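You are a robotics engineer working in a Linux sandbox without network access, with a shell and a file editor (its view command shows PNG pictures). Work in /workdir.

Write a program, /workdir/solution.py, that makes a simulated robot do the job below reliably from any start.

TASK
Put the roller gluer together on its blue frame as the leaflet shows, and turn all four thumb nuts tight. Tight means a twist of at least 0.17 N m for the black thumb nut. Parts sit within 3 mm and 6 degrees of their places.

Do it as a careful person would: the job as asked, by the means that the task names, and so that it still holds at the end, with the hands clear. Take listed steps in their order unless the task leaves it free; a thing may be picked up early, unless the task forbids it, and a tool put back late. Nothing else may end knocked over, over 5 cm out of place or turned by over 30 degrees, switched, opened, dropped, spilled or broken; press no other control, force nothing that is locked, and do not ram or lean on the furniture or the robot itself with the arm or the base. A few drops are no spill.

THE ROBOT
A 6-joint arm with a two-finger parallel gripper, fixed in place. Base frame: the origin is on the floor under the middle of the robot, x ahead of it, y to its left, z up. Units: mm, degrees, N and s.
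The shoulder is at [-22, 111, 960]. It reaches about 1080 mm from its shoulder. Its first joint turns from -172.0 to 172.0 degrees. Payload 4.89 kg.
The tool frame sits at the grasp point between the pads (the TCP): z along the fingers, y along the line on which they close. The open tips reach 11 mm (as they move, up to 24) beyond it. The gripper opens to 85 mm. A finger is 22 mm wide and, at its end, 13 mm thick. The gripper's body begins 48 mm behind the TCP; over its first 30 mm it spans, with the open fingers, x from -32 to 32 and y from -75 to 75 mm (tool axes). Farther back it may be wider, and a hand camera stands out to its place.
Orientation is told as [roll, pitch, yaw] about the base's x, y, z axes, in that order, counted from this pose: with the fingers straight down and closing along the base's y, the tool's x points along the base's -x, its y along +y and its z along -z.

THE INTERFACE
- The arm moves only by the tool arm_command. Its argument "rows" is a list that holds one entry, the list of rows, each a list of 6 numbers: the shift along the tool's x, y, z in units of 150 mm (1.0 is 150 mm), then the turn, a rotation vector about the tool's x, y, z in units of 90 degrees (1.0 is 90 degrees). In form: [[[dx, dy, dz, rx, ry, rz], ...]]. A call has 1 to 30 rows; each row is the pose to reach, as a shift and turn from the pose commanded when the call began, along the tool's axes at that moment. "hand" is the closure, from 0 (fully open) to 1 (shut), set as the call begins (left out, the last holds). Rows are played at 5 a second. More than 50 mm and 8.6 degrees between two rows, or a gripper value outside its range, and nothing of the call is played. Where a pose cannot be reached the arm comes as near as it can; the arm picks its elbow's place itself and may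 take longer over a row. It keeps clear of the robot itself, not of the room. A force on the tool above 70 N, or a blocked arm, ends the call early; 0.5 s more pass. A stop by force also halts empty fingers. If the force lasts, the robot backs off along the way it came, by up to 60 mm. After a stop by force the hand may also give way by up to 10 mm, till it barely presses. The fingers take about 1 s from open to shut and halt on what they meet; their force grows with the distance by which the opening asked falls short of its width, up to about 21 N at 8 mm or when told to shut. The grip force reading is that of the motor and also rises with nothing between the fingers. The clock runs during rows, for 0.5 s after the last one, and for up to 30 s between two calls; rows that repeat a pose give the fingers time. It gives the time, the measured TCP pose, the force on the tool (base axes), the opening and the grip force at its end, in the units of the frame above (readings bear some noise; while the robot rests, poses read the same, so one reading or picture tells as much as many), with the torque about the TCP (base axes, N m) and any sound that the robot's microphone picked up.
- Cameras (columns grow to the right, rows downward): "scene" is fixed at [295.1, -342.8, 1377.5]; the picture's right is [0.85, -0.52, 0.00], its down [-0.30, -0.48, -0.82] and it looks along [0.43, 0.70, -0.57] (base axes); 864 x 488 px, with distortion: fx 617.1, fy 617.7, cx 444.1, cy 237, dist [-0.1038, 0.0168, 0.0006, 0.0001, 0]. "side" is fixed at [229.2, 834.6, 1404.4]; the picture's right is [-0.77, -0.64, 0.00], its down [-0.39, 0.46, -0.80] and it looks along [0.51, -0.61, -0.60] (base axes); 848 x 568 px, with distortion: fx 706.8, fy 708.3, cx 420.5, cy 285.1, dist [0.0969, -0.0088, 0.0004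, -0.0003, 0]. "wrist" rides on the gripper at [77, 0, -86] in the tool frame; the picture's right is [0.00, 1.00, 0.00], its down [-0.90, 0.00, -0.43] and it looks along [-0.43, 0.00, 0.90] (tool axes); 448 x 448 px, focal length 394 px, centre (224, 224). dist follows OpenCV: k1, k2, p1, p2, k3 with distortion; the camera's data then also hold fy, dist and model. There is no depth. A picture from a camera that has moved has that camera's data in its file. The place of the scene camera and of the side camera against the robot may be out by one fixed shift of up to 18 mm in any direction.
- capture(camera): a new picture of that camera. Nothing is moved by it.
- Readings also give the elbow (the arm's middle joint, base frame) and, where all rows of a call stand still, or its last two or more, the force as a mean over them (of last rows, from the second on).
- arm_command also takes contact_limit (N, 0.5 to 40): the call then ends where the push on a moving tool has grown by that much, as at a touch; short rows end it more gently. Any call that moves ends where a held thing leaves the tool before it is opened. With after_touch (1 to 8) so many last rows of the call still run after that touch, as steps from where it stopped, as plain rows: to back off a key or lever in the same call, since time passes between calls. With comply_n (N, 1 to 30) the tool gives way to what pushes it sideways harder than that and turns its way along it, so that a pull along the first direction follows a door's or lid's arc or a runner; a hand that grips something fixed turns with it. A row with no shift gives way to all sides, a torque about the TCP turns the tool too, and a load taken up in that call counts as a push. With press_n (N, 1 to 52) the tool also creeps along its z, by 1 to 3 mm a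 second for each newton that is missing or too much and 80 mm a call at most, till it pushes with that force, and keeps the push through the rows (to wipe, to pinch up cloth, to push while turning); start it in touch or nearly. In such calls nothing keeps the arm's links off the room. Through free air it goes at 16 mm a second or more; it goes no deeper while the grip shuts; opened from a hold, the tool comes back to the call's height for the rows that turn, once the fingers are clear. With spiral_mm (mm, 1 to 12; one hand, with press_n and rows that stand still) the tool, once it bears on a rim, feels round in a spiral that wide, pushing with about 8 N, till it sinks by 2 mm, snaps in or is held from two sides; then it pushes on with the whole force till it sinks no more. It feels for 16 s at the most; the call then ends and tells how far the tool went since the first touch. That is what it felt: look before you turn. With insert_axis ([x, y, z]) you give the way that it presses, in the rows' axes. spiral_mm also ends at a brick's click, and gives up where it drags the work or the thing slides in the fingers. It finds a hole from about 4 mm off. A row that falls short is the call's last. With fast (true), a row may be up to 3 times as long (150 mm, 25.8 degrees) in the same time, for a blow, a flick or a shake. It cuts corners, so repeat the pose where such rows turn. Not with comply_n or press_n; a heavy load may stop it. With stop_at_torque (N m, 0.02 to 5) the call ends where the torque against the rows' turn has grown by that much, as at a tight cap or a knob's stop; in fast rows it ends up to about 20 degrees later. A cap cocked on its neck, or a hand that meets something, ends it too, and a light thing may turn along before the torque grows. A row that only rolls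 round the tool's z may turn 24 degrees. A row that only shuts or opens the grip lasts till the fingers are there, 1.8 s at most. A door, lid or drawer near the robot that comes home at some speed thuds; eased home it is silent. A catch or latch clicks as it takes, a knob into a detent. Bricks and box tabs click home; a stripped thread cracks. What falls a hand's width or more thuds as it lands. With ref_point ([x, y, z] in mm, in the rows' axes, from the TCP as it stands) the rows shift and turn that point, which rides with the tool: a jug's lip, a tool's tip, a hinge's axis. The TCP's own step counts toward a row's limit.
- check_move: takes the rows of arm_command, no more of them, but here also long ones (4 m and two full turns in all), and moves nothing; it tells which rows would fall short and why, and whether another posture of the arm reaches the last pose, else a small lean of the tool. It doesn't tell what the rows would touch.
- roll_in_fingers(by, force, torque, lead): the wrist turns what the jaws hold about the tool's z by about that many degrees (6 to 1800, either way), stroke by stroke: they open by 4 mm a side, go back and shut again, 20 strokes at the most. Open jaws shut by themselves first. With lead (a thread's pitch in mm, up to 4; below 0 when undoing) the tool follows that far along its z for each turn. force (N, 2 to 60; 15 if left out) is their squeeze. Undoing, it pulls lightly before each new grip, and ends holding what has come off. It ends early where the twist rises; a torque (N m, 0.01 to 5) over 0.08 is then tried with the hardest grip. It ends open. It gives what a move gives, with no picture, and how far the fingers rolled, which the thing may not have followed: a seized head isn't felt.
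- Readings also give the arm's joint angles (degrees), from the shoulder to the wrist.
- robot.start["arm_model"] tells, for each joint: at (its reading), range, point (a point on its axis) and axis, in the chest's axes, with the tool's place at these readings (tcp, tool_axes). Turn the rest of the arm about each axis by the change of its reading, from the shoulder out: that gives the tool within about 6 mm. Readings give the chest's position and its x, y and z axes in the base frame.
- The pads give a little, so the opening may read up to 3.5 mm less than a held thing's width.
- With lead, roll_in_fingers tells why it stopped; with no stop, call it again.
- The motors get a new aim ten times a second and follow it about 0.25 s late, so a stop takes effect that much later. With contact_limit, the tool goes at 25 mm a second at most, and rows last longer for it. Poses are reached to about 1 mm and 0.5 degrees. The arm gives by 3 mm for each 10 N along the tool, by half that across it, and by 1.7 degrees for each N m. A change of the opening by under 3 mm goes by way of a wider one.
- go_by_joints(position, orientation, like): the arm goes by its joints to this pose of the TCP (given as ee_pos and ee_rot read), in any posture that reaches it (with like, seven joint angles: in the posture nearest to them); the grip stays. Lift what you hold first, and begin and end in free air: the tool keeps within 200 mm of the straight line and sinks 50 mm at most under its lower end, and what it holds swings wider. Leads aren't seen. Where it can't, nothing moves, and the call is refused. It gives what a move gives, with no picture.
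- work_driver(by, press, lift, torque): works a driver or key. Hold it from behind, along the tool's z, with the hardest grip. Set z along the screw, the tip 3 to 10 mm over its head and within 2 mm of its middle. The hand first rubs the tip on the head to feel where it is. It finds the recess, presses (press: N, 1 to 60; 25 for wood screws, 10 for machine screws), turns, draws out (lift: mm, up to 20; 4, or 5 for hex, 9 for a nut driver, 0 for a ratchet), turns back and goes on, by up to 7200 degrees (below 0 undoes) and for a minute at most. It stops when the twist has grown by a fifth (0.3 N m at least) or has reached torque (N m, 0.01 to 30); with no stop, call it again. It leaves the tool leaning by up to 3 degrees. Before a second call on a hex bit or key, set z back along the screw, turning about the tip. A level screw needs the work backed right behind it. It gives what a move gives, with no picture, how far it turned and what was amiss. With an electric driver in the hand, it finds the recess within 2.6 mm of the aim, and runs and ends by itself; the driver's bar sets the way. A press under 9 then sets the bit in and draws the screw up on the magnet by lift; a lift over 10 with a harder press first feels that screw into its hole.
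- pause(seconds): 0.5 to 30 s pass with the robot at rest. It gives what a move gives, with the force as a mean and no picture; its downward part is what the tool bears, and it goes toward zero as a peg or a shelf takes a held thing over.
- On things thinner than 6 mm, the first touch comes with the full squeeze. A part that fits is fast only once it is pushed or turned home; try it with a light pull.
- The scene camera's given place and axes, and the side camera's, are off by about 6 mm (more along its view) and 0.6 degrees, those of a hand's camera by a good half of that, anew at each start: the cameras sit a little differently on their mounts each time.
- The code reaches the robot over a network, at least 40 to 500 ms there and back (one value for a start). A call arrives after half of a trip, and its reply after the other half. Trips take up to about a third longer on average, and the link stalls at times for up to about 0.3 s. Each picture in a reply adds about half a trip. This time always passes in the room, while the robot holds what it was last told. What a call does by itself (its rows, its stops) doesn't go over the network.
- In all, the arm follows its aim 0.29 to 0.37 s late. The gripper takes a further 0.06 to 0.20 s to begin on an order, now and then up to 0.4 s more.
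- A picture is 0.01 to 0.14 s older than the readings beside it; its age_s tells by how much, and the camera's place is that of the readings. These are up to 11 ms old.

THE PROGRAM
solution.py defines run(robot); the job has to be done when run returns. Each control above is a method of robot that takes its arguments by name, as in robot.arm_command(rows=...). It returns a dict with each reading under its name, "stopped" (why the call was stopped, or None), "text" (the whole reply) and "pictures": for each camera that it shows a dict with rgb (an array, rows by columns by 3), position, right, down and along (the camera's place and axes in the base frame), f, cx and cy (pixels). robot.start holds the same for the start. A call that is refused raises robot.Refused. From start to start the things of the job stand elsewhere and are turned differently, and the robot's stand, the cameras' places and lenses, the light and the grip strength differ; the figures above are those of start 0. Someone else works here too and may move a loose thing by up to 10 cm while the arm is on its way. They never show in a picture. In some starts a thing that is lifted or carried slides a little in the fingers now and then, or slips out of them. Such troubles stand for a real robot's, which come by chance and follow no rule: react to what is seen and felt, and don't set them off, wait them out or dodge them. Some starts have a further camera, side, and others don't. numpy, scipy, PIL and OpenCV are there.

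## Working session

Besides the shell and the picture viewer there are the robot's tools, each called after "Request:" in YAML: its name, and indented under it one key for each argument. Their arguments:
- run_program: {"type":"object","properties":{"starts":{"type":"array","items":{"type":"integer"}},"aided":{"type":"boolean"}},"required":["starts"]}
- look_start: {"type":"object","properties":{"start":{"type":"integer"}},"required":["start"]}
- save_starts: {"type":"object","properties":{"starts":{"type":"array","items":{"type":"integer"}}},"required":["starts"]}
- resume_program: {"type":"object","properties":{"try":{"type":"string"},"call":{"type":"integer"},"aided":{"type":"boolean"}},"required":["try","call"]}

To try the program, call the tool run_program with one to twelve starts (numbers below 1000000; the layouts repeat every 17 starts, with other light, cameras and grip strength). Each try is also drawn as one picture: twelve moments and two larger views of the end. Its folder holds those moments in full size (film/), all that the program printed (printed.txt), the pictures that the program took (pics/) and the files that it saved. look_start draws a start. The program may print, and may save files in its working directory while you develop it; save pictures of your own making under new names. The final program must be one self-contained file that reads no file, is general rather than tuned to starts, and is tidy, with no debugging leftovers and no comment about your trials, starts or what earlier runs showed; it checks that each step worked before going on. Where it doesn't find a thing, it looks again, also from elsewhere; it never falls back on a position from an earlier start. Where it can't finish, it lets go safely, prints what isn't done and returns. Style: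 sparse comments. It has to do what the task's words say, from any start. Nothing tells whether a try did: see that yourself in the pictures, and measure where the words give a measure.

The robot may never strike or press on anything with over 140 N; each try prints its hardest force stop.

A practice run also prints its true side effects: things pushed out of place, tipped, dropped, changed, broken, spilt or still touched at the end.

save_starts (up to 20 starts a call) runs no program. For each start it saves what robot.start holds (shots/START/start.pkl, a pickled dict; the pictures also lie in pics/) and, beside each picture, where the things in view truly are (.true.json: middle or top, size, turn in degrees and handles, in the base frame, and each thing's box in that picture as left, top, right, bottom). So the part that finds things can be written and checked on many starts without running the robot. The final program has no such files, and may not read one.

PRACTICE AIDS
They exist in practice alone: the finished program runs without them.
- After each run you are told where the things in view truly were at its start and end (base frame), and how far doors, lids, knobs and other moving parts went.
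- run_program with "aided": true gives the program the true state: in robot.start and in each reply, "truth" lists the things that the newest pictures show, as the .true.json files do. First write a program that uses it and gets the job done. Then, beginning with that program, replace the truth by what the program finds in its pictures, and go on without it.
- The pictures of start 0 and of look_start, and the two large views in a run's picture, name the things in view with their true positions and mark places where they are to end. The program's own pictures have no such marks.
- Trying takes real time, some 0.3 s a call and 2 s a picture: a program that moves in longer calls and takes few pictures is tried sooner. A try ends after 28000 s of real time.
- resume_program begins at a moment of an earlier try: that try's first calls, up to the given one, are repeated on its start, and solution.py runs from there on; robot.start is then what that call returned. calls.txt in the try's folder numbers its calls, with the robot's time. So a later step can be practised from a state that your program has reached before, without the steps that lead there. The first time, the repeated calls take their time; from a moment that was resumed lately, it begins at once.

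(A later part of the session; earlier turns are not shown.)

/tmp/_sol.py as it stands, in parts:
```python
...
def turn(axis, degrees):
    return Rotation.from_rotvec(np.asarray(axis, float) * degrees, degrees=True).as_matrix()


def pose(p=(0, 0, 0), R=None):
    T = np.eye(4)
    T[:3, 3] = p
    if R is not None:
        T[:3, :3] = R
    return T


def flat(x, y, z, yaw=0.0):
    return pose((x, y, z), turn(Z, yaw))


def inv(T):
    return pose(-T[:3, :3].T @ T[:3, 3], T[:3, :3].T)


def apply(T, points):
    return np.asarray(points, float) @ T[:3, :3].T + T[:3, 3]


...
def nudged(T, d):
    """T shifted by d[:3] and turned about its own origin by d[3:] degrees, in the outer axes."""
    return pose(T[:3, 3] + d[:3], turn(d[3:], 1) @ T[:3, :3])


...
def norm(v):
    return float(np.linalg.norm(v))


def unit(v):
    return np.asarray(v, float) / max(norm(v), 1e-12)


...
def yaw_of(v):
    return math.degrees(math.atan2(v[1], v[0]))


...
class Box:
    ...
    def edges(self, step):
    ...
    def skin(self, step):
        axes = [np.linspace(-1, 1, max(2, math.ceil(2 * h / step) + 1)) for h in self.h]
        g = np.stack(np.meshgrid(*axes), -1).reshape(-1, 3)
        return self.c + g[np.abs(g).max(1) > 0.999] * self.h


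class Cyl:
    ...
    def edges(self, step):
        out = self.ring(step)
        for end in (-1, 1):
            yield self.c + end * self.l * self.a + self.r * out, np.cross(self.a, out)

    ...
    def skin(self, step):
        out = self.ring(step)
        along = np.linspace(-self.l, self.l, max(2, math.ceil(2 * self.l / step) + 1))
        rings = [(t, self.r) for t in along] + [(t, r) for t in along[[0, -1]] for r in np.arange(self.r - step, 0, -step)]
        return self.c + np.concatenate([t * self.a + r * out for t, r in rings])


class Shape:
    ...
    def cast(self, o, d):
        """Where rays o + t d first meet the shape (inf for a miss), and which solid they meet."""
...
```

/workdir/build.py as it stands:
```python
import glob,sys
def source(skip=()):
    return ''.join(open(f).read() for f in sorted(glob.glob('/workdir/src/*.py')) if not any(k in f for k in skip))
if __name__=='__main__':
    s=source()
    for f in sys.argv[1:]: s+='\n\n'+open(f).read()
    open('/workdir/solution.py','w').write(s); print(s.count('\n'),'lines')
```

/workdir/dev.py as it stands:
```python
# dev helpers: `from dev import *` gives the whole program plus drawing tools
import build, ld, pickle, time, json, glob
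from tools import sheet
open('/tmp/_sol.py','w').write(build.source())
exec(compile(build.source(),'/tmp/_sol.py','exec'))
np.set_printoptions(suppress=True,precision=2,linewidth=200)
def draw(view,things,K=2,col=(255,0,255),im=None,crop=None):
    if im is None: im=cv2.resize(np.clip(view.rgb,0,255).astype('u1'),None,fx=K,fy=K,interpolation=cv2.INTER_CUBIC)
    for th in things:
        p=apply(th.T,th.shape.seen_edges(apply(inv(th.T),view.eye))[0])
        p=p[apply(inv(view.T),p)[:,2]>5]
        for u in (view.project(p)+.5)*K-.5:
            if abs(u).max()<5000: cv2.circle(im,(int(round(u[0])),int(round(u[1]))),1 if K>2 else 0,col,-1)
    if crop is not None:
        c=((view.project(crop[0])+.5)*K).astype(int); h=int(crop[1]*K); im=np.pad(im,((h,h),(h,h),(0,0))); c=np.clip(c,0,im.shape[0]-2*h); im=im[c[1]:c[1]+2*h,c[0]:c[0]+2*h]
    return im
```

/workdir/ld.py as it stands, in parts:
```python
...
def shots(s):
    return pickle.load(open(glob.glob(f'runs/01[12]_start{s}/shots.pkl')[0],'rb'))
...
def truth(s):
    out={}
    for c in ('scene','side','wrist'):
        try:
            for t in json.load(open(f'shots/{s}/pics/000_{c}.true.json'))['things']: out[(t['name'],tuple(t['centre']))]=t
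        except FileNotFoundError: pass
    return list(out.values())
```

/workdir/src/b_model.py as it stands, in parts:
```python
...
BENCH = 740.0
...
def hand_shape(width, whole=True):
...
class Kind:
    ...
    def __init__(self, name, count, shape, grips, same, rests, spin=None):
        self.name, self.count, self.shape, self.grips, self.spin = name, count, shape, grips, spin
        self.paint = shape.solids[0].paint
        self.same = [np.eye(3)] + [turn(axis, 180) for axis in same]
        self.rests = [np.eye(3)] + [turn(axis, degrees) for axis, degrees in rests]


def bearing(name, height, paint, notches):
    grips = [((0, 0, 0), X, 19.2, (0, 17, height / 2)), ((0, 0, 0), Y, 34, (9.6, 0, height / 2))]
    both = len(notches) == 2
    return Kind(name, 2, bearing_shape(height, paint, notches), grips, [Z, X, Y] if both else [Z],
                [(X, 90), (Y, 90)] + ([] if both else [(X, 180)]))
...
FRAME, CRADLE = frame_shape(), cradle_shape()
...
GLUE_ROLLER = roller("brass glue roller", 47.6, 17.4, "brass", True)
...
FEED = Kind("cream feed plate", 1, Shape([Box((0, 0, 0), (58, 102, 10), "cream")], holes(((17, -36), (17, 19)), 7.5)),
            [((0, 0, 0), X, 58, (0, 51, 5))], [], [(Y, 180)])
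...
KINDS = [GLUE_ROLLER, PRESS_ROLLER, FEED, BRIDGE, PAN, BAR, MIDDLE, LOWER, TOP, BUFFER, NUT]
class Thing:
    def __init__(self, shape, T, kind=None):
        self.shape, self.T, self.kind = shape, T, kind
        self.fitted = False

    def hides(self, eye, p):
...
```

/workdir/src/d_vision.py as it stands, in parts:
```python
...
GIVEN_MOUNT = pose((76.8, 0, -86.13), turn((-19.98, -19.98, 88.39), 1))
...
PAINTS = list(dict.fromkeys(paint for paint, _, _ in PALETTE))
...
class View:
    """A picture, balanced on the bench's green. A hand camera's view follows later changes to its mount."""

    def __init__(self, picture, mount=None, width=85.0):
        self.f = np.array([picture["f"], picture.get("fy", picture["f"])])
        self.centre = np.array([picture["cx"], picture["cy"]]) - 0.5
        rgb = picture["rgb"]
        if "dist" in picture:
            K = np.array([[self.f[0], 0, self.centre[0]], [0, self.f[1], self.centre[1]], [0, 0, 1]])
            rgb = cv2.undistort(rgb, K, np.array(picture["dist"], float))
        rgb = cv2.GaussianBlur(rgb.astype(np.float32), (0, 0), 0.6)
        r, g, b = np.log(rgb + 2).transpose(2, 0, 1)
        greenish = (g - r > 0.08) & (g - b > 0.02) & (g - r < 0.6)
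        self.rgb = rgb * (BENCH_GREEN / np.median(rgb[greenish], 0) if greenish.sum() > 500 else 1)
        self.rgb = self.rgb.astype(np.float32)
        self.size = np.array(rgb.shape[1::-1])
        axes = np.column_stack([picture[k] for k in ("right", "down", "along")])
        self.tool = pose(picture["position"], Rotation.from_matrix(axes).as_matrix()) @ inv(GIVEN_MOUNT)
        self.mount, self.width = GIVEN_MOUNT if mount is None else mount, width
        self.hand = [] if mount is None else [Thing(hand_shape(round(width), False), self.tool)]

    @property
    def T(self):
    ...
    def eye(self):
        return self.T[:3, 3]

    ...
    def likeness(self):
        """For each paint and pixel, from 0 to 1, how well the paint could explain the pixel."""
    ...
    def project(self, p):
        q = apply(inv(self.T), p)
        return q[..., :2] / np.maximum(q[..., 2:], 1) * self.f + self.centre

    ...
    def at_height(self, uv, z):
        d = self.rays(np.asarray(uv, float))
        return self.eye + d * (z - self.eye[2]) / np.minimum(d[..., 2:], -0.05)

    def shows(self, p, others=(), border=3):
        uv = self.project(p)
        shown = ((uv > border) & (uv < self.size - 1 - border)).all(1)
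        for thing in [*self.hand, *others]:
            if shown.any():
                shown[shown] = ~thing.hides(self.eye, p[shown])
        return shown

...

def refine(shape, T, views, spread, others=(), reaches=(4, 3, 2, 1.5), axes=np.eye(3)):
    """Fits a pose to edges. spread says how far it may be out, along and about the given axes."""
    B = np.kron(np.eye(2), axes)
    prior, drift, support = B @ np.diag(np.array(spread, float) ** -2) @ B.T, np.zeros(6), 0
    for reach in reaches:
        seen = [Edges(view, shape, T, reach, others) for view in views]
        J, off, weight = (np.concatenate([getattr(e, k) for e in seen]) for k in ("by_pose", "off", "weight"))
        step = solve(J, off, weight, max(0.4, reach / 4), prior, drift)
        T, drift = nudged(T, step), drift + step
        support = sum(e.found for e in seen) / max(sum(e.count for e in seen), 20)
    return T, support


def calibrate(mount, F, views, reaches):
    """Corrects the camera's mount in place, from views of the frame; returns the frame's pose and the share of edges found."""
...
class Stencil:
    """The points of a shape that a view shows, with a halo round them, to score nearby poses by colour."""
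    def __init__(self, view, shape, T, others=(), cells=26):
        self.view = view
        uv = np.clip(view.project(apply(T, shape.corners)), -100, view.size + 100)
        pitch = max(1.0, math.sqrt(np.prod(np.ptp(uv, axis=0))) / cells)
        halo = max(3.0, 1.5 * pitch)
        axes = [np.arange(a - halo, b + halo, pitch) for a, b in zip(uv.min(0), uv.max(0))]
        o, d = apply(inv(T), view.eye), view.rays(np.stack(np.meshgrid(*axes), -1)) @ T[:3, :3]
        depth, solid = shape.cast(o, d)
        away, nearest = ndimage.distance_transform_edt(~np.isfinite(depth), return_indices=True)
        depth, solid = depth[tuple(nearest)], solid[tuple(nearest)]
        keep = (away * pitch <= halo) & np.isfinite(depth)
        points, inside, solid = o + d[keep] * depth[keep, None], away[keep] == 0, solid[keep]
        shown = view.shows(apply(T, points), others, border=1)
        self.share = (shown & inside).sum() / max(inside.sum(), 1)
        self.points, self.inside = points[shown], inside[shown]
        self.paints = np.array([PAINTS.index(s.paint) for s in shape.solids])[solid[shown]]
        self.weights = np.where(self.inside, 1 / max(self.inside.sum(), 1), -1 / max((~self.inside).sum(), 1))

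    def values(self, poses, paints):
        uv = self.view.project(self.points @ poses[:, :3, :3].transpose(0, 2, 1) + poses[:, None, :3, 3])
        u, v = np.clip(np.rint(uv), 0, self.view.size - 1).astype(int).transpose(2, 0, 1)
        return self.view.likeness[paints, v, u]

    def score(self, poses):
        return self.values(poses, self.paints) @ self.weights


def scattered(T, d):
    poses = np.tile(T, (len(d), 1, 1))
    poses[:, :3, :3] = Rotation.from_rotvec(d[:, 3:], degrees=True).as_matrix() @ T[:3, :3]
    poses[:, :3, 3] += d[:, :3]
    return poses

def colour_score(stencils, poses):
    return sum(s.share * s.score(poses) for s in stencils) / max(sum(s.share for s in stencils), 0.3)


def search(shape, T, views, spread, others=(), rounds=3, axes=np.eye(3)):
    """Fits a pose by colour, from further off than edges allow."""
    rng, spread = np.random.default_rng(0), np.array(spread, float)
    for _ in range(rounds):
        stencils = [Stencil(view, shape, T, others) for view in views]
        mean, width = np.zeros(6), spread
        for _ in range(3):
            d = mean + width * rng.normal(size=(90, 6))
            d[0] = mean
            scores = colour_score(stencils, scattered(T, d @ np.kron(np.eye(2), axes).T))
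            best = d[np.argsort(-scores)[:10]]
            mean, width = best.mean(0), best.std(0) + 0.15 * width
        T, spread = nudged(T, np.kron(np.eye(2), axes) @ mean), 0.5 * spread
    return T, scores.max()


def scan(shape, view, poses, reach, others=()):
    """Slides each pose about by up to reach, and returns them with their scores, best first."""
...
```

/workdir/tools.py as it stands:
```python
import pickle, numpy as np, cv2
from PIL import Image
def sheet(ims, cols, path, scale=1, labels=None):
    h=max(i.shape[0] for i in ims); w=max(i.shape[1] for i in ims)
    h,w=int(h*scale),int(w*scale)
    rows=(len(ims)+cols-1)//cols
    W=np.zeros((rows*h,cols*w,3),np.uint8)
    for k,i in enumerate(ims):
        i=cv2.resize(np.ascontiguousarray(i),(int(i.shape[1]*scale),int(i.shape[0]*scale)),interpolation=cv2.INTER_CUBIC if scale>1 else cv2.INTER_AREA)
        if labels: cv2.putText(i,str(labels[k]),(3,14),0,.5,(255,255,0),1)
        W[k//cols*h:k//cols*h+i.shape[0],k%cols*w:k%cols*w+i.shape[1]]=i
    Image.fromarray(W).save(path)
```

View /workdir/pics/a.png

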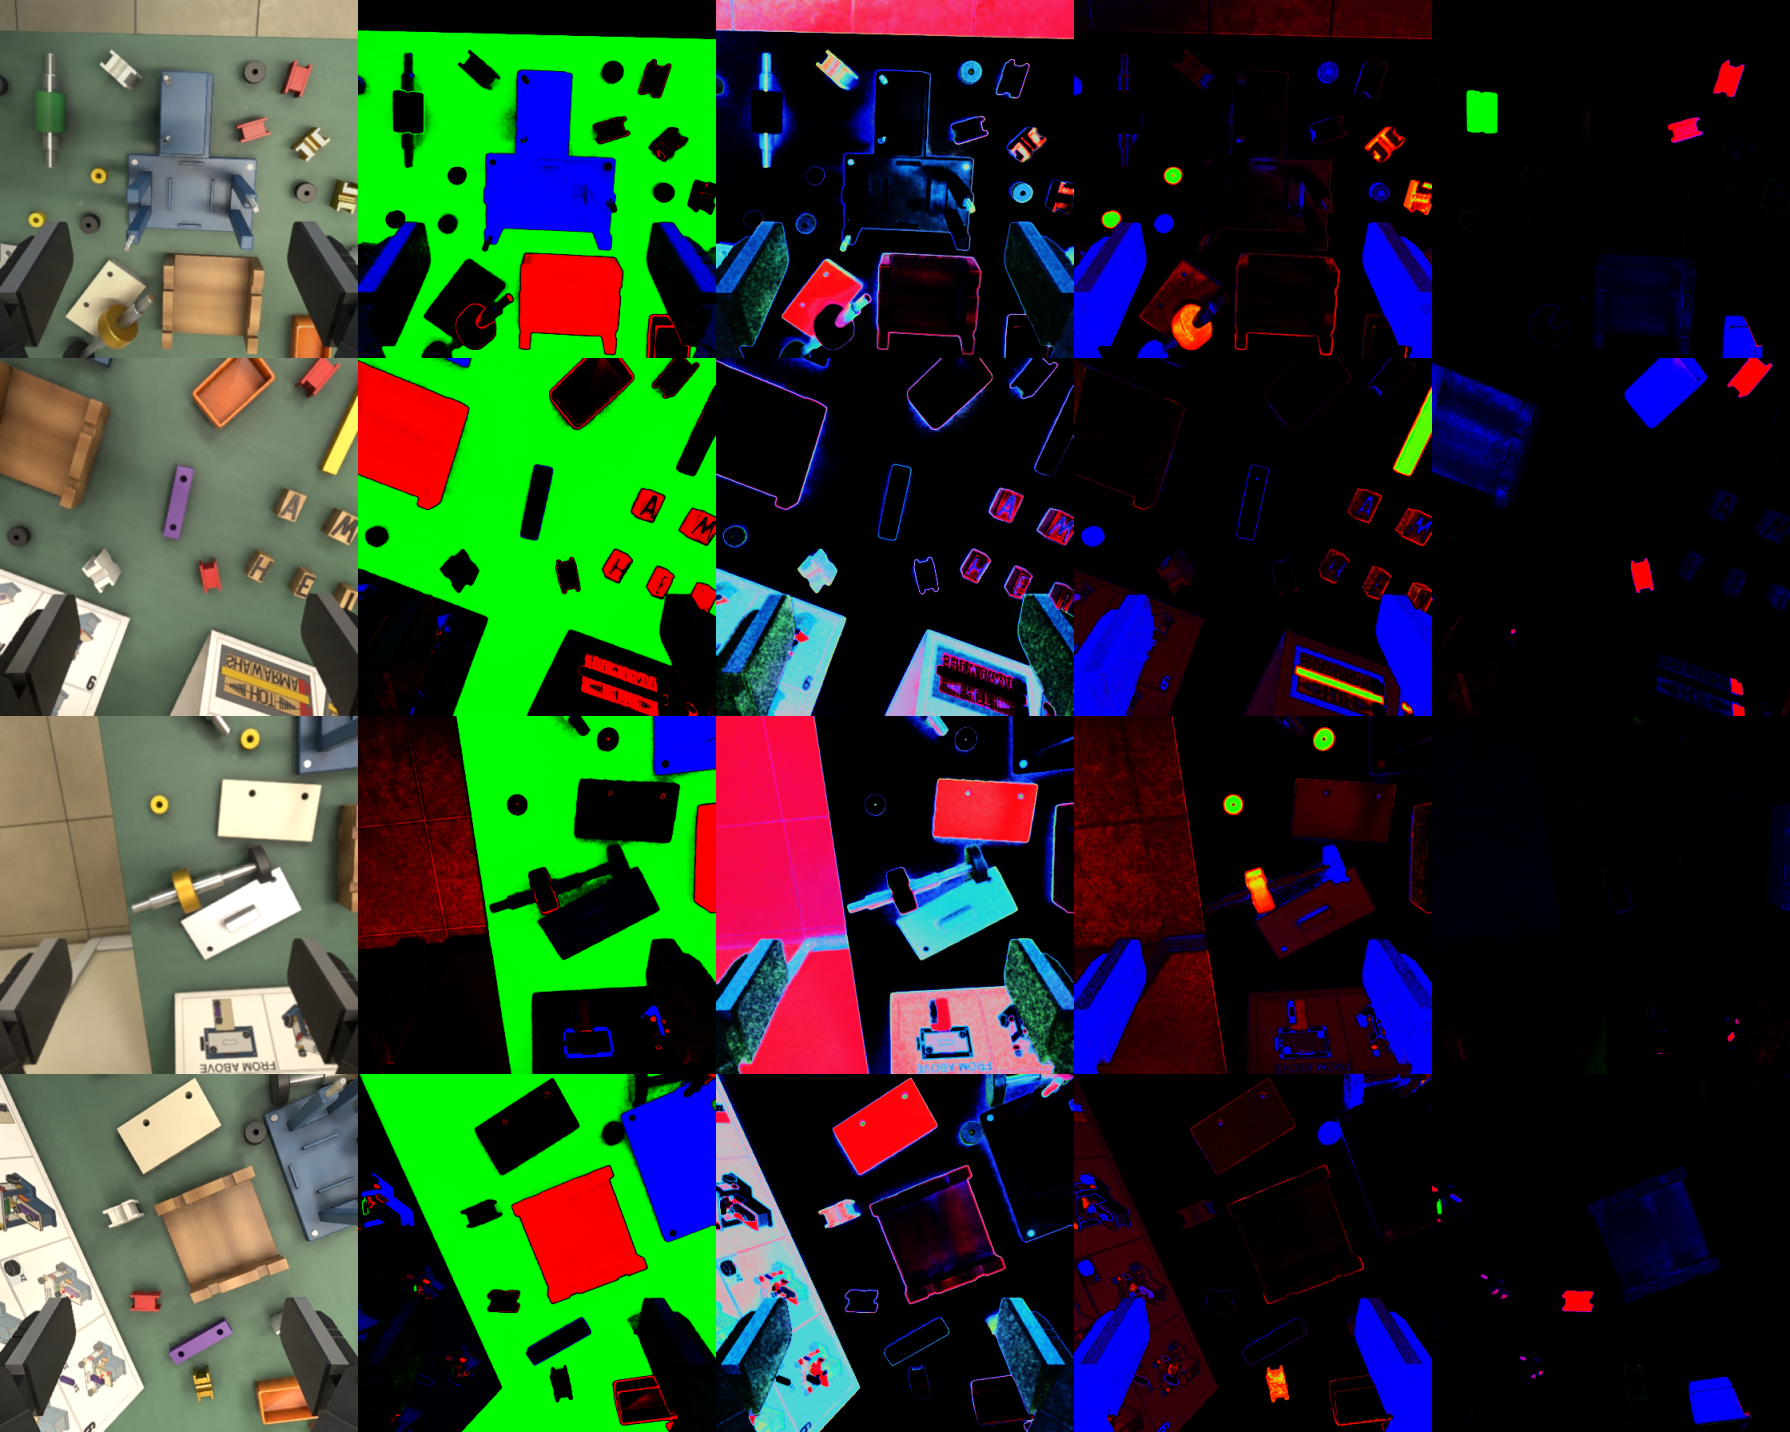

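```bash
cd /workdir && python - <<'E'
s=open('src/d_vision.py').read()
s=s.replace('''def refine(shape, T, views, spread, others=(), reaches=(4, 3, 2, 1.5), axes=np.eye(3)):
    """Fits a pose to edges. spread says how far it may be out, along and about the given axes."""
    B = np.kron(np.eye(2), axes)
    prior, drift, support = B @ np.diag(np.array(spread, float) ** -2) @ B.T, np.zeros(6), 0
''','''def leeway(shift, swing, axes=np.eye(3)):
    """How far a pose may be out, along and about the given axes."""
    return np.kron(np.eye(2), axes) * np.r_[np.broadcast_to(shift, 3), np.broadcast_to(swing, 3)]


def refine(shape, T, views, spread, others=(), reaches=(4, 3, 2, 1.5)):
    """Fits a pose to edges; also returns how many edge points were found and how many looked for."""
    prior, drift = np.linalg.inv(spread @ spread.T + 1e-4 * np.eye(6)), np.zeros(6)
''').replace('''        support = sum(e.found for e in seen) / max(sum(e.count for e in seen), 20)
    return T, support
''','''    return T, sum(e.found for e in seen), sum(e.count for e in seen)
''')
s=s.replace('''def search(shape, T, views, spread, others=(), rounds=3, axes=np.eye(3)):''','''def search(shape, T, views, spread, others=(), rounds=3):''')
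s=s.replace('''    rng, spread = np.random.default_rng(0), np.array(spread, float)
''','''    rng = np.random.default_rng(0)
''').replace('''        mean, width = np.zeros(6), spread
''','''        mean, width = np.zeros(spread.shape[1]), 1.0
''').replace("size=(90, 6)","size=(90, len(mean))").replace("d @ np.kron(np.eye(2), axes).T","d @ spread.T").replace("np.kron(np.eye(2), axes) @ mean","spread @ mean")
s=s.replace("def __init__(self, picture, mount=None, width=85.0):","def __init__(self, picture, origin, mount=None, width=85.0):")
s=s.replace("self.tool = pose(picture[","self.tool = origin @ pose(picture[")
s=s.replace('''        self.hand = [] if mount is None else [Thing(hand_shape(round(width), False), self.tool)]

''','''        self.fingers = None if mount is None else hand_shape(round(width), False)

''').replace('''        for thing in [*self.hand, *others]:''','''        for thing in [Thing(self.fingers, self.tool), *others] if self.fingers else others:''')
s=s.replace("self.mount, self.width = GIVEN_MOUNT if mount is None else mount, width","self.mount = GIVEN_MOUNT if mount is None else mount")
s=s.replace('''        if not len(''','''        if not len(''')
s+='''

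def blobs(view, paint, radius, height):
    """Places at this height where the view shows a patch of the paint of about this radius, each with its contrast."""
    small = [cv2.resize(view.likeness[PAINTS.index(p)].astype(np.float32), None, fx=0.25, fy=0.25, interpolation=cv2.INTER_AREA)
             for p in (paint, "bench", "blue", "wood")]
    r = 0.25 * radius * view.f[0] / norm(view.at_height(view.centre, height) - view.eye)
    response = cv2.GaussianBlur(small[0], (0, 0), 0.6 * r) - cv2.GaussianBlur(small[0], (0, 0), 1.5 * r)
    response *= 0.2 + cv2.GaussianBlur(np.minimum(sum(small[1:]), 1), (0, 0), 1.5 * r)
    v, u = np.nonzero((response == ndimage.maximum_filter(response, 2 * round(r / 2) + 3)) & (response > 0.06))
    return list(zip(response[v, u], view.at_height(np.column_stack([u, v]) * 4 + 1.5, height)))
'''
open('src/d_vision.py','w').write(s)
s=open('src/b_model.py').read()
s=s.replace('''        self.rests = [np.eye(3)] + [turn(axis, degrees) for axis, degrees in rests]
''','''        self.rests = [np.eye(3)] + [turn(axis, degrees) for axis, degrees in rests]
        body = shape.solids[0].skin(4.0)
        self.radius = math.sqrt(np.ptp(body[:, 0]) * np.ptp(body[:, 1]) / math.pi)

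    def resting(self, R, x, y):
        return pose((x, y, -(self.shape.skin @ R[2]).min()), R)
''')
s=s.replace('''        self.fitted = False
''','''        self.fitted, self.misses, self.cached = False, 0, (None, None)

    def relief(self):
        """The lowest corner of the thing's outline in plan, and its heights from there in cells of 1 mm."""
        if self.cached[0] is not self.T:
            plan = apply(self.T, self.shape.skin)[:, :2]
            lo, hi = np.floor(plan.min(0)).astype(int) - 1, np.ceil(plan.max(0)).astype(int) + 2
            above = np.stack(np.meshgrid(np.arange(lo[0], hi[0]), np.arange(lo[1], hi[1]), [500], indexing="ij"), -1)[:, :, 0]
            depth = self.shape.cast(apply(inv(self.T), above), -self.T[2, :3])[0]
            self.cached = self.T, (lo, np.maximum(500 - depth, 0))
        return self.cached[1]
''')
open('src/b_model.py','w').write(s)
E
cat > src/e_world.py <<'E'


# ---------------------------------------------------------------- the bench, in the frame's axes

ON_BENCH = leeway((3, 3, 0), (0, 0, 5))
MAP_CORNER, MAP_SIZE, COARSE = np.array([-520, -340]), np.array([1000, 840]), 4


def lookup(grid, p, cell=1):
    i = np.clip(np.rint((p[..., :2] - MAP_CORNER) / cell).astype(int), 0, np.array(grid.shape) - 1)
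    return grid[i[..., 0], i[..., 1]]


def grown(grid, by):
    return cv2.dilate(grid, cv2.getStructuringElement(cv2.MORPH_ELLIPSE, (2 * by + 1, 2 * by + 1)))


def levelled(kind, T):
    """The same pose of a round part, spun on its axis so that its y is level."""
    if kind.spin is None or abs(T[2, :3] @ kind.spin) > 0.999:
        return T
    axis = T[:3, :3] @ kind.spin
    y = unit(np.cross(Z, axis))
    return pose(T[:3, 3], np.column_stack([axis, y, np.cross(axis, y)] if kind.spin is X else [np.cross(y, axis), y, axis]))


class Sighting:
    """A pose of a part fitted to views, and how well it fits."""

    def __init__(self, kind, T, views, spread, others, reaches=(4, 3, 2, 1.5)):
        views = [view for view in views if view.shows(apply(T, kind.shape.skin[::7]), others).mean() > 0.15]
        self.T, self.colour, self.edges, self.evidence, self.share, self.ground = T, 0, 0, -1e9, 0, 0
        if not views:
            return
        T, found, count = refine(kind.shape, T, views, spread, others, reaches)
        self.T, self.edges, self.evidence = T, found / max(count, 20), found - 1.8 * (count - found)
        stencils = [Stencil(view, kind.shape, T, others) for view in views]
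        self.colour, self.share = colour_score(stencils, T[None])[0], max(s.share for s in stencils)
        self.ground = np.concatenate([s.ground(T, others) for s in stencils] + [[0]]).mean()

    @property
    def merit(self):
        return self.colour + self.edges + min(self.ground, 0.6) / 2

    @property
    def sound(self):
        return self.colour > 0.35 and self.edges > 0.55 and self.merit > 1.5


class Bench:
    def __init__(self):
        self.things = [Thing(FRAME, np.eye(4))]
        axes = [np.arange(a, a + n, COARSE) for a, n in zip(MAP_CORNER, MAP_SIZE)]
        self.cells = np.stack(np.meshgrid(*axes, [0], indexing="ij"), -1)[:, :, 0].astype(float)
        self.bare, self.covered = np.zeros((2, *self.cells.shape[:2]), bool)

    def others(self, *things):
        return [thing for thing in self.things if thing not in things]

    def loose(self, kind=None):
        return [thing for thing in self.things if thing.kind and not thing.fitted and kind in (None, thing.kind)]

    def chart(self, view):
        """Notes where the view shows bare bench, and where something that is not known."""
        cells = self.cells.reshape(-1, 3)
        shown = np.flatnonzero(view.shows(cells, self.things))
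        u, v = np.rint(view.project(cells[shown])).astype(int).T
        bare = view.likeness[0, v, u] > 0.5
        self.bare.flat[shown[bare]] = self.covered.flat[shown[~bare]] = True

    def unknown(self):
        """Coarse heights for what is not modelled: low clutter anywhere, and the leaflets that lean back behind the work."""
        clutter = cv2.morphologyEx((self.covered & ~self.bare).astype(np.uint8), cv2.MORPH_OPEN, np.ones((3, 3)))
        behind = self.cells[..., 1]
        bare = cv2.morphologyEx(self.bare.astype(np.uint8), cv2.MORPH_OPEN, np.ones((3, 3))) > 0
        foot = np.where(bare, behind, -1e3).max(1)
        known = (foot > 200) & ((behind > foot[:, None]) & (clutter > 0)).any(1)
        usual = np.median(foot[known]) if known.any() else 1e3
        foot = np.where(known, foot, np.maximum(foot, usual))
        return np.maximum(18 * clutter, np.clip(1.8 * (behind - foot[:, None]), 0, 290)).astype(np.float32)

    def heights(self, things):
        grid = np.repeat(np.repeat(self.unknown(), COARSE, 0), COARSE, 1)
        for thing in things:
            lo, patch = thing.relief()
            i, j = lo - MAP_CORNER
            if min(i, j) >= 0:
                window = grid[i:i + patch.shape[0], j:j + patch.shape[1]]
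                np.maximum(window, patch[:window.shape[0], :window.shape[1]], out=window)
        return grid

    def identify(self, kind, place, view, views, others, tumbled):
        """The best fit of a part of this kind near the place."""
        shape, tilts = kind.shape, tumbled or kind.spin is X
        poses = []
        for rest in kind.rests if tumbled else kind.rests[:1]:
            upright = kind.spin is Z and abs(rest[2, 2]) > 0.9
            for yaw in range(0, 1 if upright else 360 if kind is GLUE_ROLLER or abs(rest[2, 2]) < 0.9 else 180, 15):
                T = kind.resting(turn(Z, yaw) @ rest, 0, 0)
                poses.append(pose(view.at_height(view.project(place), T[2, 3]), T[:3, :3]))
        starts = scan(shape, view, poses, 0.7 * kind.radius, others)
        if starts[0][0] < 0.15:
            return None
        views = [v for v in views if v.shows(apply(starts[0][1], shape.skin[::7]), others).mean() > 0.4][-4:] or [view]
        found = []
        for score, T in starts[:6 if tumbled else 3 if tilts else 1]:
            if score > 0.7 * starts[0][0]:
                found.append(Sighting(kind, search(shape, T, views, ON_BENCH, others, 2)[0], views, ON_BENCH, others))
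                if tilts:
                    ray = np.r_[unit(view.eye - T[:3, 3]) * 14, 0, 0, 0]
                    spread = np.column_stack([leeway(3, (0, 10, 6) if kind.spin is X else 12, T[:3, :3]), ray])
                    T = search(shape, nudged(T, ray), views, spread, others, 4)[0]
                    found.append(Sighting(kind, T, views, spread / 2, others))
        best = max(found, key=lambda s: s.merit)
        if tumbled or kind is FEED:
            flips = [R for R in (turn(a, 180) for a in ((X, Y, Z) if tumbled else (Z,)))
                     if not any(np.allclose(R, S) for S in kind.same)]
            rivals = [Sighting(kind, best.T @ pose(R=R), views, leeway((2, 2, 1), 1), others) for R in flips]
            best = max([best] + [s for s in rivals if s.colour > best.colour - 0.1], key=lambda s: s.evidence)
        return best

    def find(self, kind, views, tumbled=False, but=(), near=None):
        """Yields sightings of parts of this kind that are not yet known, the likeliest places first."""
        height = kind.resting(np.eye(3), 0, 0)[2, 3]
        places = [(contrast, p, view) for view in views for contrast, p in blobs(view, kind.paint, kind.radius, height)]
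        tried = []
        for _, p, view in sorted(places, key=lambda item: -item[0] + (0 if near is None else norm(item[1] - near) / 500)):
            others = self.others(*but)
            alike = [t for t in others if any(s.paint == kind.paint for s in t.shape.solids) and t.shape is not FRAME]
            ring = p + [(0, 0, 0), (5, 0, 0), (-5, 0, 0), (0, 5, 0), (0, -5, 0)]
            if view.shows(ring, alike).mean() < 0.5 or sum(norm(p - q) < 15 for q in tried) > 1:
                continue
            tried.append(p)
            seen = self.identify(kind, p, view, views, others, tumbled)
            if seen and seen.sound:
                yield seen
            if len(tried) > 2 * kind.count + 6:
                return

    def stock(self, views):
        """Adds the parts that the views show, up to the number in the kit."""
        for kind in KINDS:
            missing = kind.count - sum(thing.kind is kind for thing in self.things)
            found = []
            for seen in self.find(kind, views) if missing else ():
                found.append((seen.merit, Thing(kind.shape, levelled(kind, seen.T), kind)))
                self.things.append(found[-1][1])
                if sum(merit > 1.9 for merit, _ in found) >= missing:
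                    break
            for _, thing in sorted(found, key=lambda item: -item[0])[missing:]:
                self.things.remove(thing)
E
python - <<'E'
s=open('/workdir/src/d_vision.py').read()
s=s.replace('''    def score(self, poses):
        return self.values(poses, self.paints) @ self.weights
''','''    def score(self, poses):
        return self.values(poses, self.paints) @ self.weights

    def ground(self, T, others):
        """For each point of the halo, whether it shows the bench or a known thing."""
        halo = apply(T, self.points[~self.inside])
        known = ~self.view.shows(self.view.eye + 3 * (halo - self.view.eye), others, border=0)
        return known | (self.values(T[None], 0)[0, ~self.inside] > 0.3)
''')
open('/workdir/src/d_vision.py','w').write(s)
E
cat > t4.py <<'E'
from dev import *
import sys
def setup(s):
    sh=ld.shots(s); mount=GIVEN_MOUNT.copy(); V=[View(p,flat(0,0,-BENCH),mount,w) for n,p,T,w in sh]
    P=max(blobs(V[0],'blue',75,30),key=lambda b:b[0])[1]
    c=scan(FRAME,V[0],[flat(P[0],P[1],0,a)@flat(0,25,0) for a in range(0,360,15)],24)
    F,sc=search(FRAME,c[0][1],V[:5],leeway((5,5,3),(0,0,4)))
    F,su=calibrate(mount,F,V[:5],(8,6,4,3,2)); F,su=calibrate(mount,F,V,(4,3,2,2,1.5,1.5))
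    for v in V: v.tool=inv(F)@v.tool
    B=Bench(); T,sc2=search(CRADLE,flat(-30,130,0),V,leeway((12,12,0),(0,0,4)),B.things); T,a,b=refine(CRADLE,T,V,ON_BENCH,B.things); B.things.append(Thing(CRADLE,T))
    return B,V,flat(0,0,BENCH)@F,(sc,su,sc2,a/b)
if __name__=='__main__':
  K={k.name:k for k in KINDS}
  for s in eval(sys.argv[1]):
    t=time.time(); B,V,F,q=setup(s); t1=time.time(); B.stock(V); t2=time.time(); msg=[]
    for tr in ld.truth(s):
        k=K[tr['name']]; c=apply(inv(F),tr['centre']); cand=B.loose(k)
        if not cand: msg.append('MISSING '+k.name); continue
        th=min(cand,key=lambda x:norm(x.T[:3,3]-c)); e=norm(apply(th.T,(13.5*(k is GLUE_ROLLER),0,0))-c); per=360 if k in(GLUE_ROLLER,FEED) else 180
        ya=0 if k.spin is Z else (yaw_of((F@th.T)[:,0])-tr['yaw']+per/2)%per-per/2
        if e>2.5 or abs(ya)>3: msg.append(f'{k.name} off {e:.1f} yaw {ya:.0f}')
    S=[Sighting(th.kind,th.T,V,ON_BENCH,B.others(th),(1.5,)) for th in B.loose()]
    print(s,np.round(q,2),F[:3,3].round(1),len(B.loose()),msg,'worst',[(th.kind.paint,np.round([x.colour,x.edges,x.ground,x.share],2).tolist()) for x,th in sorted(zip(S,B.loose()),key=lambda a:a[0].merit)[:2]],round(t1-t,1),round(t2-t1,1),flush=True)
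E
export OMP_NUM_THREADS=1 OPENBLAS_NUM_THREADS=1; (python t4.py 'range(0,9)' > /tmp/o1 2>&1 & python t4.py 'range(9,17)' > /tmp/o2 2>&1; wait); cat /tmp/o1 /tmp/o2
```

```text
0 [0.85 0.89 0.83 0.9 ] [674.1 256.  739.8] 18 ['brass lower bearing off 2.7 yaw 1', 'white middle bearing off 206.1 yaw -43', 'cream feed plate off 1.1 yaw 180'] worst [('white', [0.46, 0.92, 0.81, 1.0]), ('brass', [0.53, 0.86, 0.66, 1.0])] 6.2 31.6
1 [0.93 0.88 0.8  0.91] [575.4 155.3 739.9] 17 ['MISSING brass glue roller', 'cream feed plate off 0.6 yaw 180'] worst [('brass', [0.47, 0.89, 0.49, 1.0]), ('steel', [0.44, 0.98, 0.89, 1.0])] 4.5 36.2
2 [0.79 0.88 0.92 0.94] [574.  204.9 740.2] 18 ['cream feed plate off 1.5 yaw 180'] worst [('white', [0.43, 0.92, 0.73, 1.0]), ('brass', [0.45, 0.93, 0.59, 1.0])] 5.7 37.1
3 [0.78 0.92 0.92 0.98] [774.  155.4 740.5] 17 ['MISSING silver bridge plate'] worst [('white', [0.5, 0.92, 0.93, 1.0]), ('brass', [0.49, 0.96, 0.65, 1.0])] 4.4 25.3
4 [0.8  0.93 0.9  0.97] [725.4 304.4 739.7] 18 [] worst [('brass', [0.43, 1.0, 0.31, 1.0]), ('white', [0.35, 0.95, 0.75, 1.0])] 3.8 37.0
5 [0.85 0.84 0.91 0.91] [725.2 206.  739.7] 17 ['brass lower bearing off 87.7 yaw -9', 'white middle bearing off 314.3 yaw 83'] worst [('brass', [0.42, 0.91, 0.46, 1.0]), ('white', [0.35, 0.92, 0.67, 1.0])] 5.4 44.7
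6 [0.88 0.91 0.93 0.96] [675.2 205.1 739.9] 18 ['cream feed plate off 0.4 yaw -180'] worst [('steel', [0.42, 0.93, 0.81, 1.0]), ('white', [0.49, 0.91, 0.82, 1.0])] 6.7 42.8
7 [0.93 0.9  0.83 0.92] [724.3 304.8 740.1] 18 ['cream feed plate off 0.7 yaw 180'] worst [('steel', [0.5, 0.87, 0.84, 1.0]), ('white', [0.56, 0.9, 0.81, 1.0])] 5.4 43.5
8 [0.88 0.93 0.95 0.96] [624.6 306.1 740.8] 18 [] worst [('steel', [0.48, 0.89, 0.84, 1.0]), ('brass', [0.5, 0.99, 0.5, 1.0])] 4.7 32.0
9 [0.85 0.9  0.82 0.94] [575.4 204.8 740.5] 18 ['cream feed plate off 0.9 yaw 180'] worst [('brass', [0.44, 0.93, 0.44, 1.0]), ('white', [0.42, 0.9, 0.77, 1.0])] 6.1 47.0
10 [0.92 0.91 0.88 0.94] [725.3 255.8 739.6] 18 ['cream feed plate off 1.3 yaw 180'] worst [('steel', [0.45, 0.93, 0.79, 1.0]), ('brass', [0.5, 0.96, 0.66, 1.0])] 5.8 42.8
11 [0.85 0.86 0.77 0.91] [ 554.4 -375.3  739.9] 16 ['MISSING white middle bearing', 'MISSING white middle bearing'] worst [('black', [0.46, 0.95, 0.44, 1.0]), ('steel', [0.39, 0.97, 0.72, 1.0])] 5.5 38.1
12 [0.9 0.9 0.9 0.9] [775.3 355.3 739.9] 16 ['brass lower bearing off 143.4 yaw -20', 'MISSING silver bridge plate'] worst [('brass', [0.56, 0.95, 0.51, 1.0]), ('brass', [0.55, 0.94, 0.69, 1.0])] 3.9 35.4
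13 [0.82 0.86 0.79 0.83] [675.5 355.4 739.9] 18 ['cream feed plate off 0.7 yaw 180'] worst [('white', [0.38, 0.91, 0.75, 1.0]), ('steel', [0.54, 0.84, 0.84, 1.0])] 5.5 41.7
14 [0.91 0.91 0.95 0.97] [605.1  74.1 740.3] 18 ['cream feed plate off 1.2 yaw 180'] worst [('white', [0.5, 0.97, 0.72, 1.0]), ('black', [0.6, 0.88, 0.67, 1.0])] 6.0 39.9
15 [0.85 0.86 0.92 0.96] [724.9 254.5 739.4] 18 ['white middle bearing off 219.9 yaw -20', 'cream feed plate off 1.2 yaw -180'] worst [('brass', [0.52, 0.86, 0.39, 1.0]), ('steel', [0.55, 0.9, 0.81, 0.98])] 5.8 41.0
16 [0.87 0.9  0.92 0.96] [673.8 156.  740.4] 17 ['MISSING silver bridge plate', 'cream feed plate off 0.8 yaw -180'] worst [('yellow', [0.66, 0.93, 0.17, 1.0]), ('yellow', [0.69, 0.88, 0.21, 1.0])] 5.7 41.8
```

```bash
cd /workdir && python - <<'E'
s=open('src/d_vision.py').read()
s=s.replace("halo = max(3.0, 1.5 * pitch)","halo = max(4.5, 1.5 * pitch)").replace("keep = (away * pitch <= halo) & np.isfinite(depth)","keep = ((away == 0) | (away * pitch >= 2) & (away * pitch <= halo)) & np.isfinite(depth)")
open('src/d_vision.py','w').write(s)
E
cat > t5.py <<'E'
from t4 import *
import cProfile,pstats
ims=[]
for s in (11,16):
    B,V,F,q=setup(s); pr=cProfile.Profile(); pr.enable(); B.stock(V); pr.disable()
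    ims+=[draw(v,B.things[1:],K=1) for v in V[5:]]+[draw(V[0],B.things[1:],K=1)]
pstats.Stats(pr).sort_stats('cumtime').print_stats(22)
sheet(ims,4,'pics/a.png',1)
E
OMP_NUM_THREADS=1 python t5.py | cut -c1-130 | grep -v '^$' | tail -24
```

```text
   List reduced from 254 to 22 due to restriction <22>
   ncalls  tottime  percall  cumtime  percall filename:lineno(function)
        1    0.001    0.001   43.400   43.400 /tmp/_sol.py:831(stock)
       29    0.010    0.000   43.397    1.496 /tmp/_sol.py:813(find)
       45    0.029    0.001   42.165    0.937 /tmp/_sol.py:783(identify)
     3717    0.804    0.000   20.763    0.006 /tmp/_sol.py:526(shows)
    20332    1.097    0.000   19.039    0.001 /tmp/_sol.py:333(hides)
       87    0.014    0.000   18.844    0.217 /tmp/_sol.py:721(__init__)
       86    0.114    0.001   14.892    0.173 /tmp/_sol.py:655(search)
    10002    2.364    0.000   13.387    0.001 /tmp/_sol.py:181(cast)
       87    0.030    0.000   13.338    0.153 /tmp/_sol.py:585(refine)
     1545    0.613    0.000   13.256    0.009 /tmp/_sol.py:611(__init__)
     1076    0.342    0.000   12.964    0.012 /tmp/_sol.py:552(__init__)
     8457    0.341    0.000   12.529    0.001 /tmp/_sol.py:192(hides)
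     4120    0.119    0.000   11.827    0.003 {built-in method builtins.sum}
     1341    0.026    0.000   10.425    0.008 /tmp/_sol.py:651(colour_score)
     2933    0.510    0.000   10.298    0.004 /tmp/_sol.py:634(score)
     3202    3.377    0.001    9.858    0.003 /tmp/_sol.py:629(values)
       45    0.029    0.001    6.801    0.151 /tmp/_sol.py:671(scan)
    67365    2.858    0.000    6.173    0.000 /tmp/_sol.py:83(span)
    11198    3.362    0.000    6.047    0.001 /tmp/_sol.py:514(project)
   268754    4.667    0.000    4.667    0.000 {method 'reduce' of 'numpy.ufunc' objects}
    28948    3.516    0.000    3.535    0.000 /tmp/_sol.py:116(span)
```

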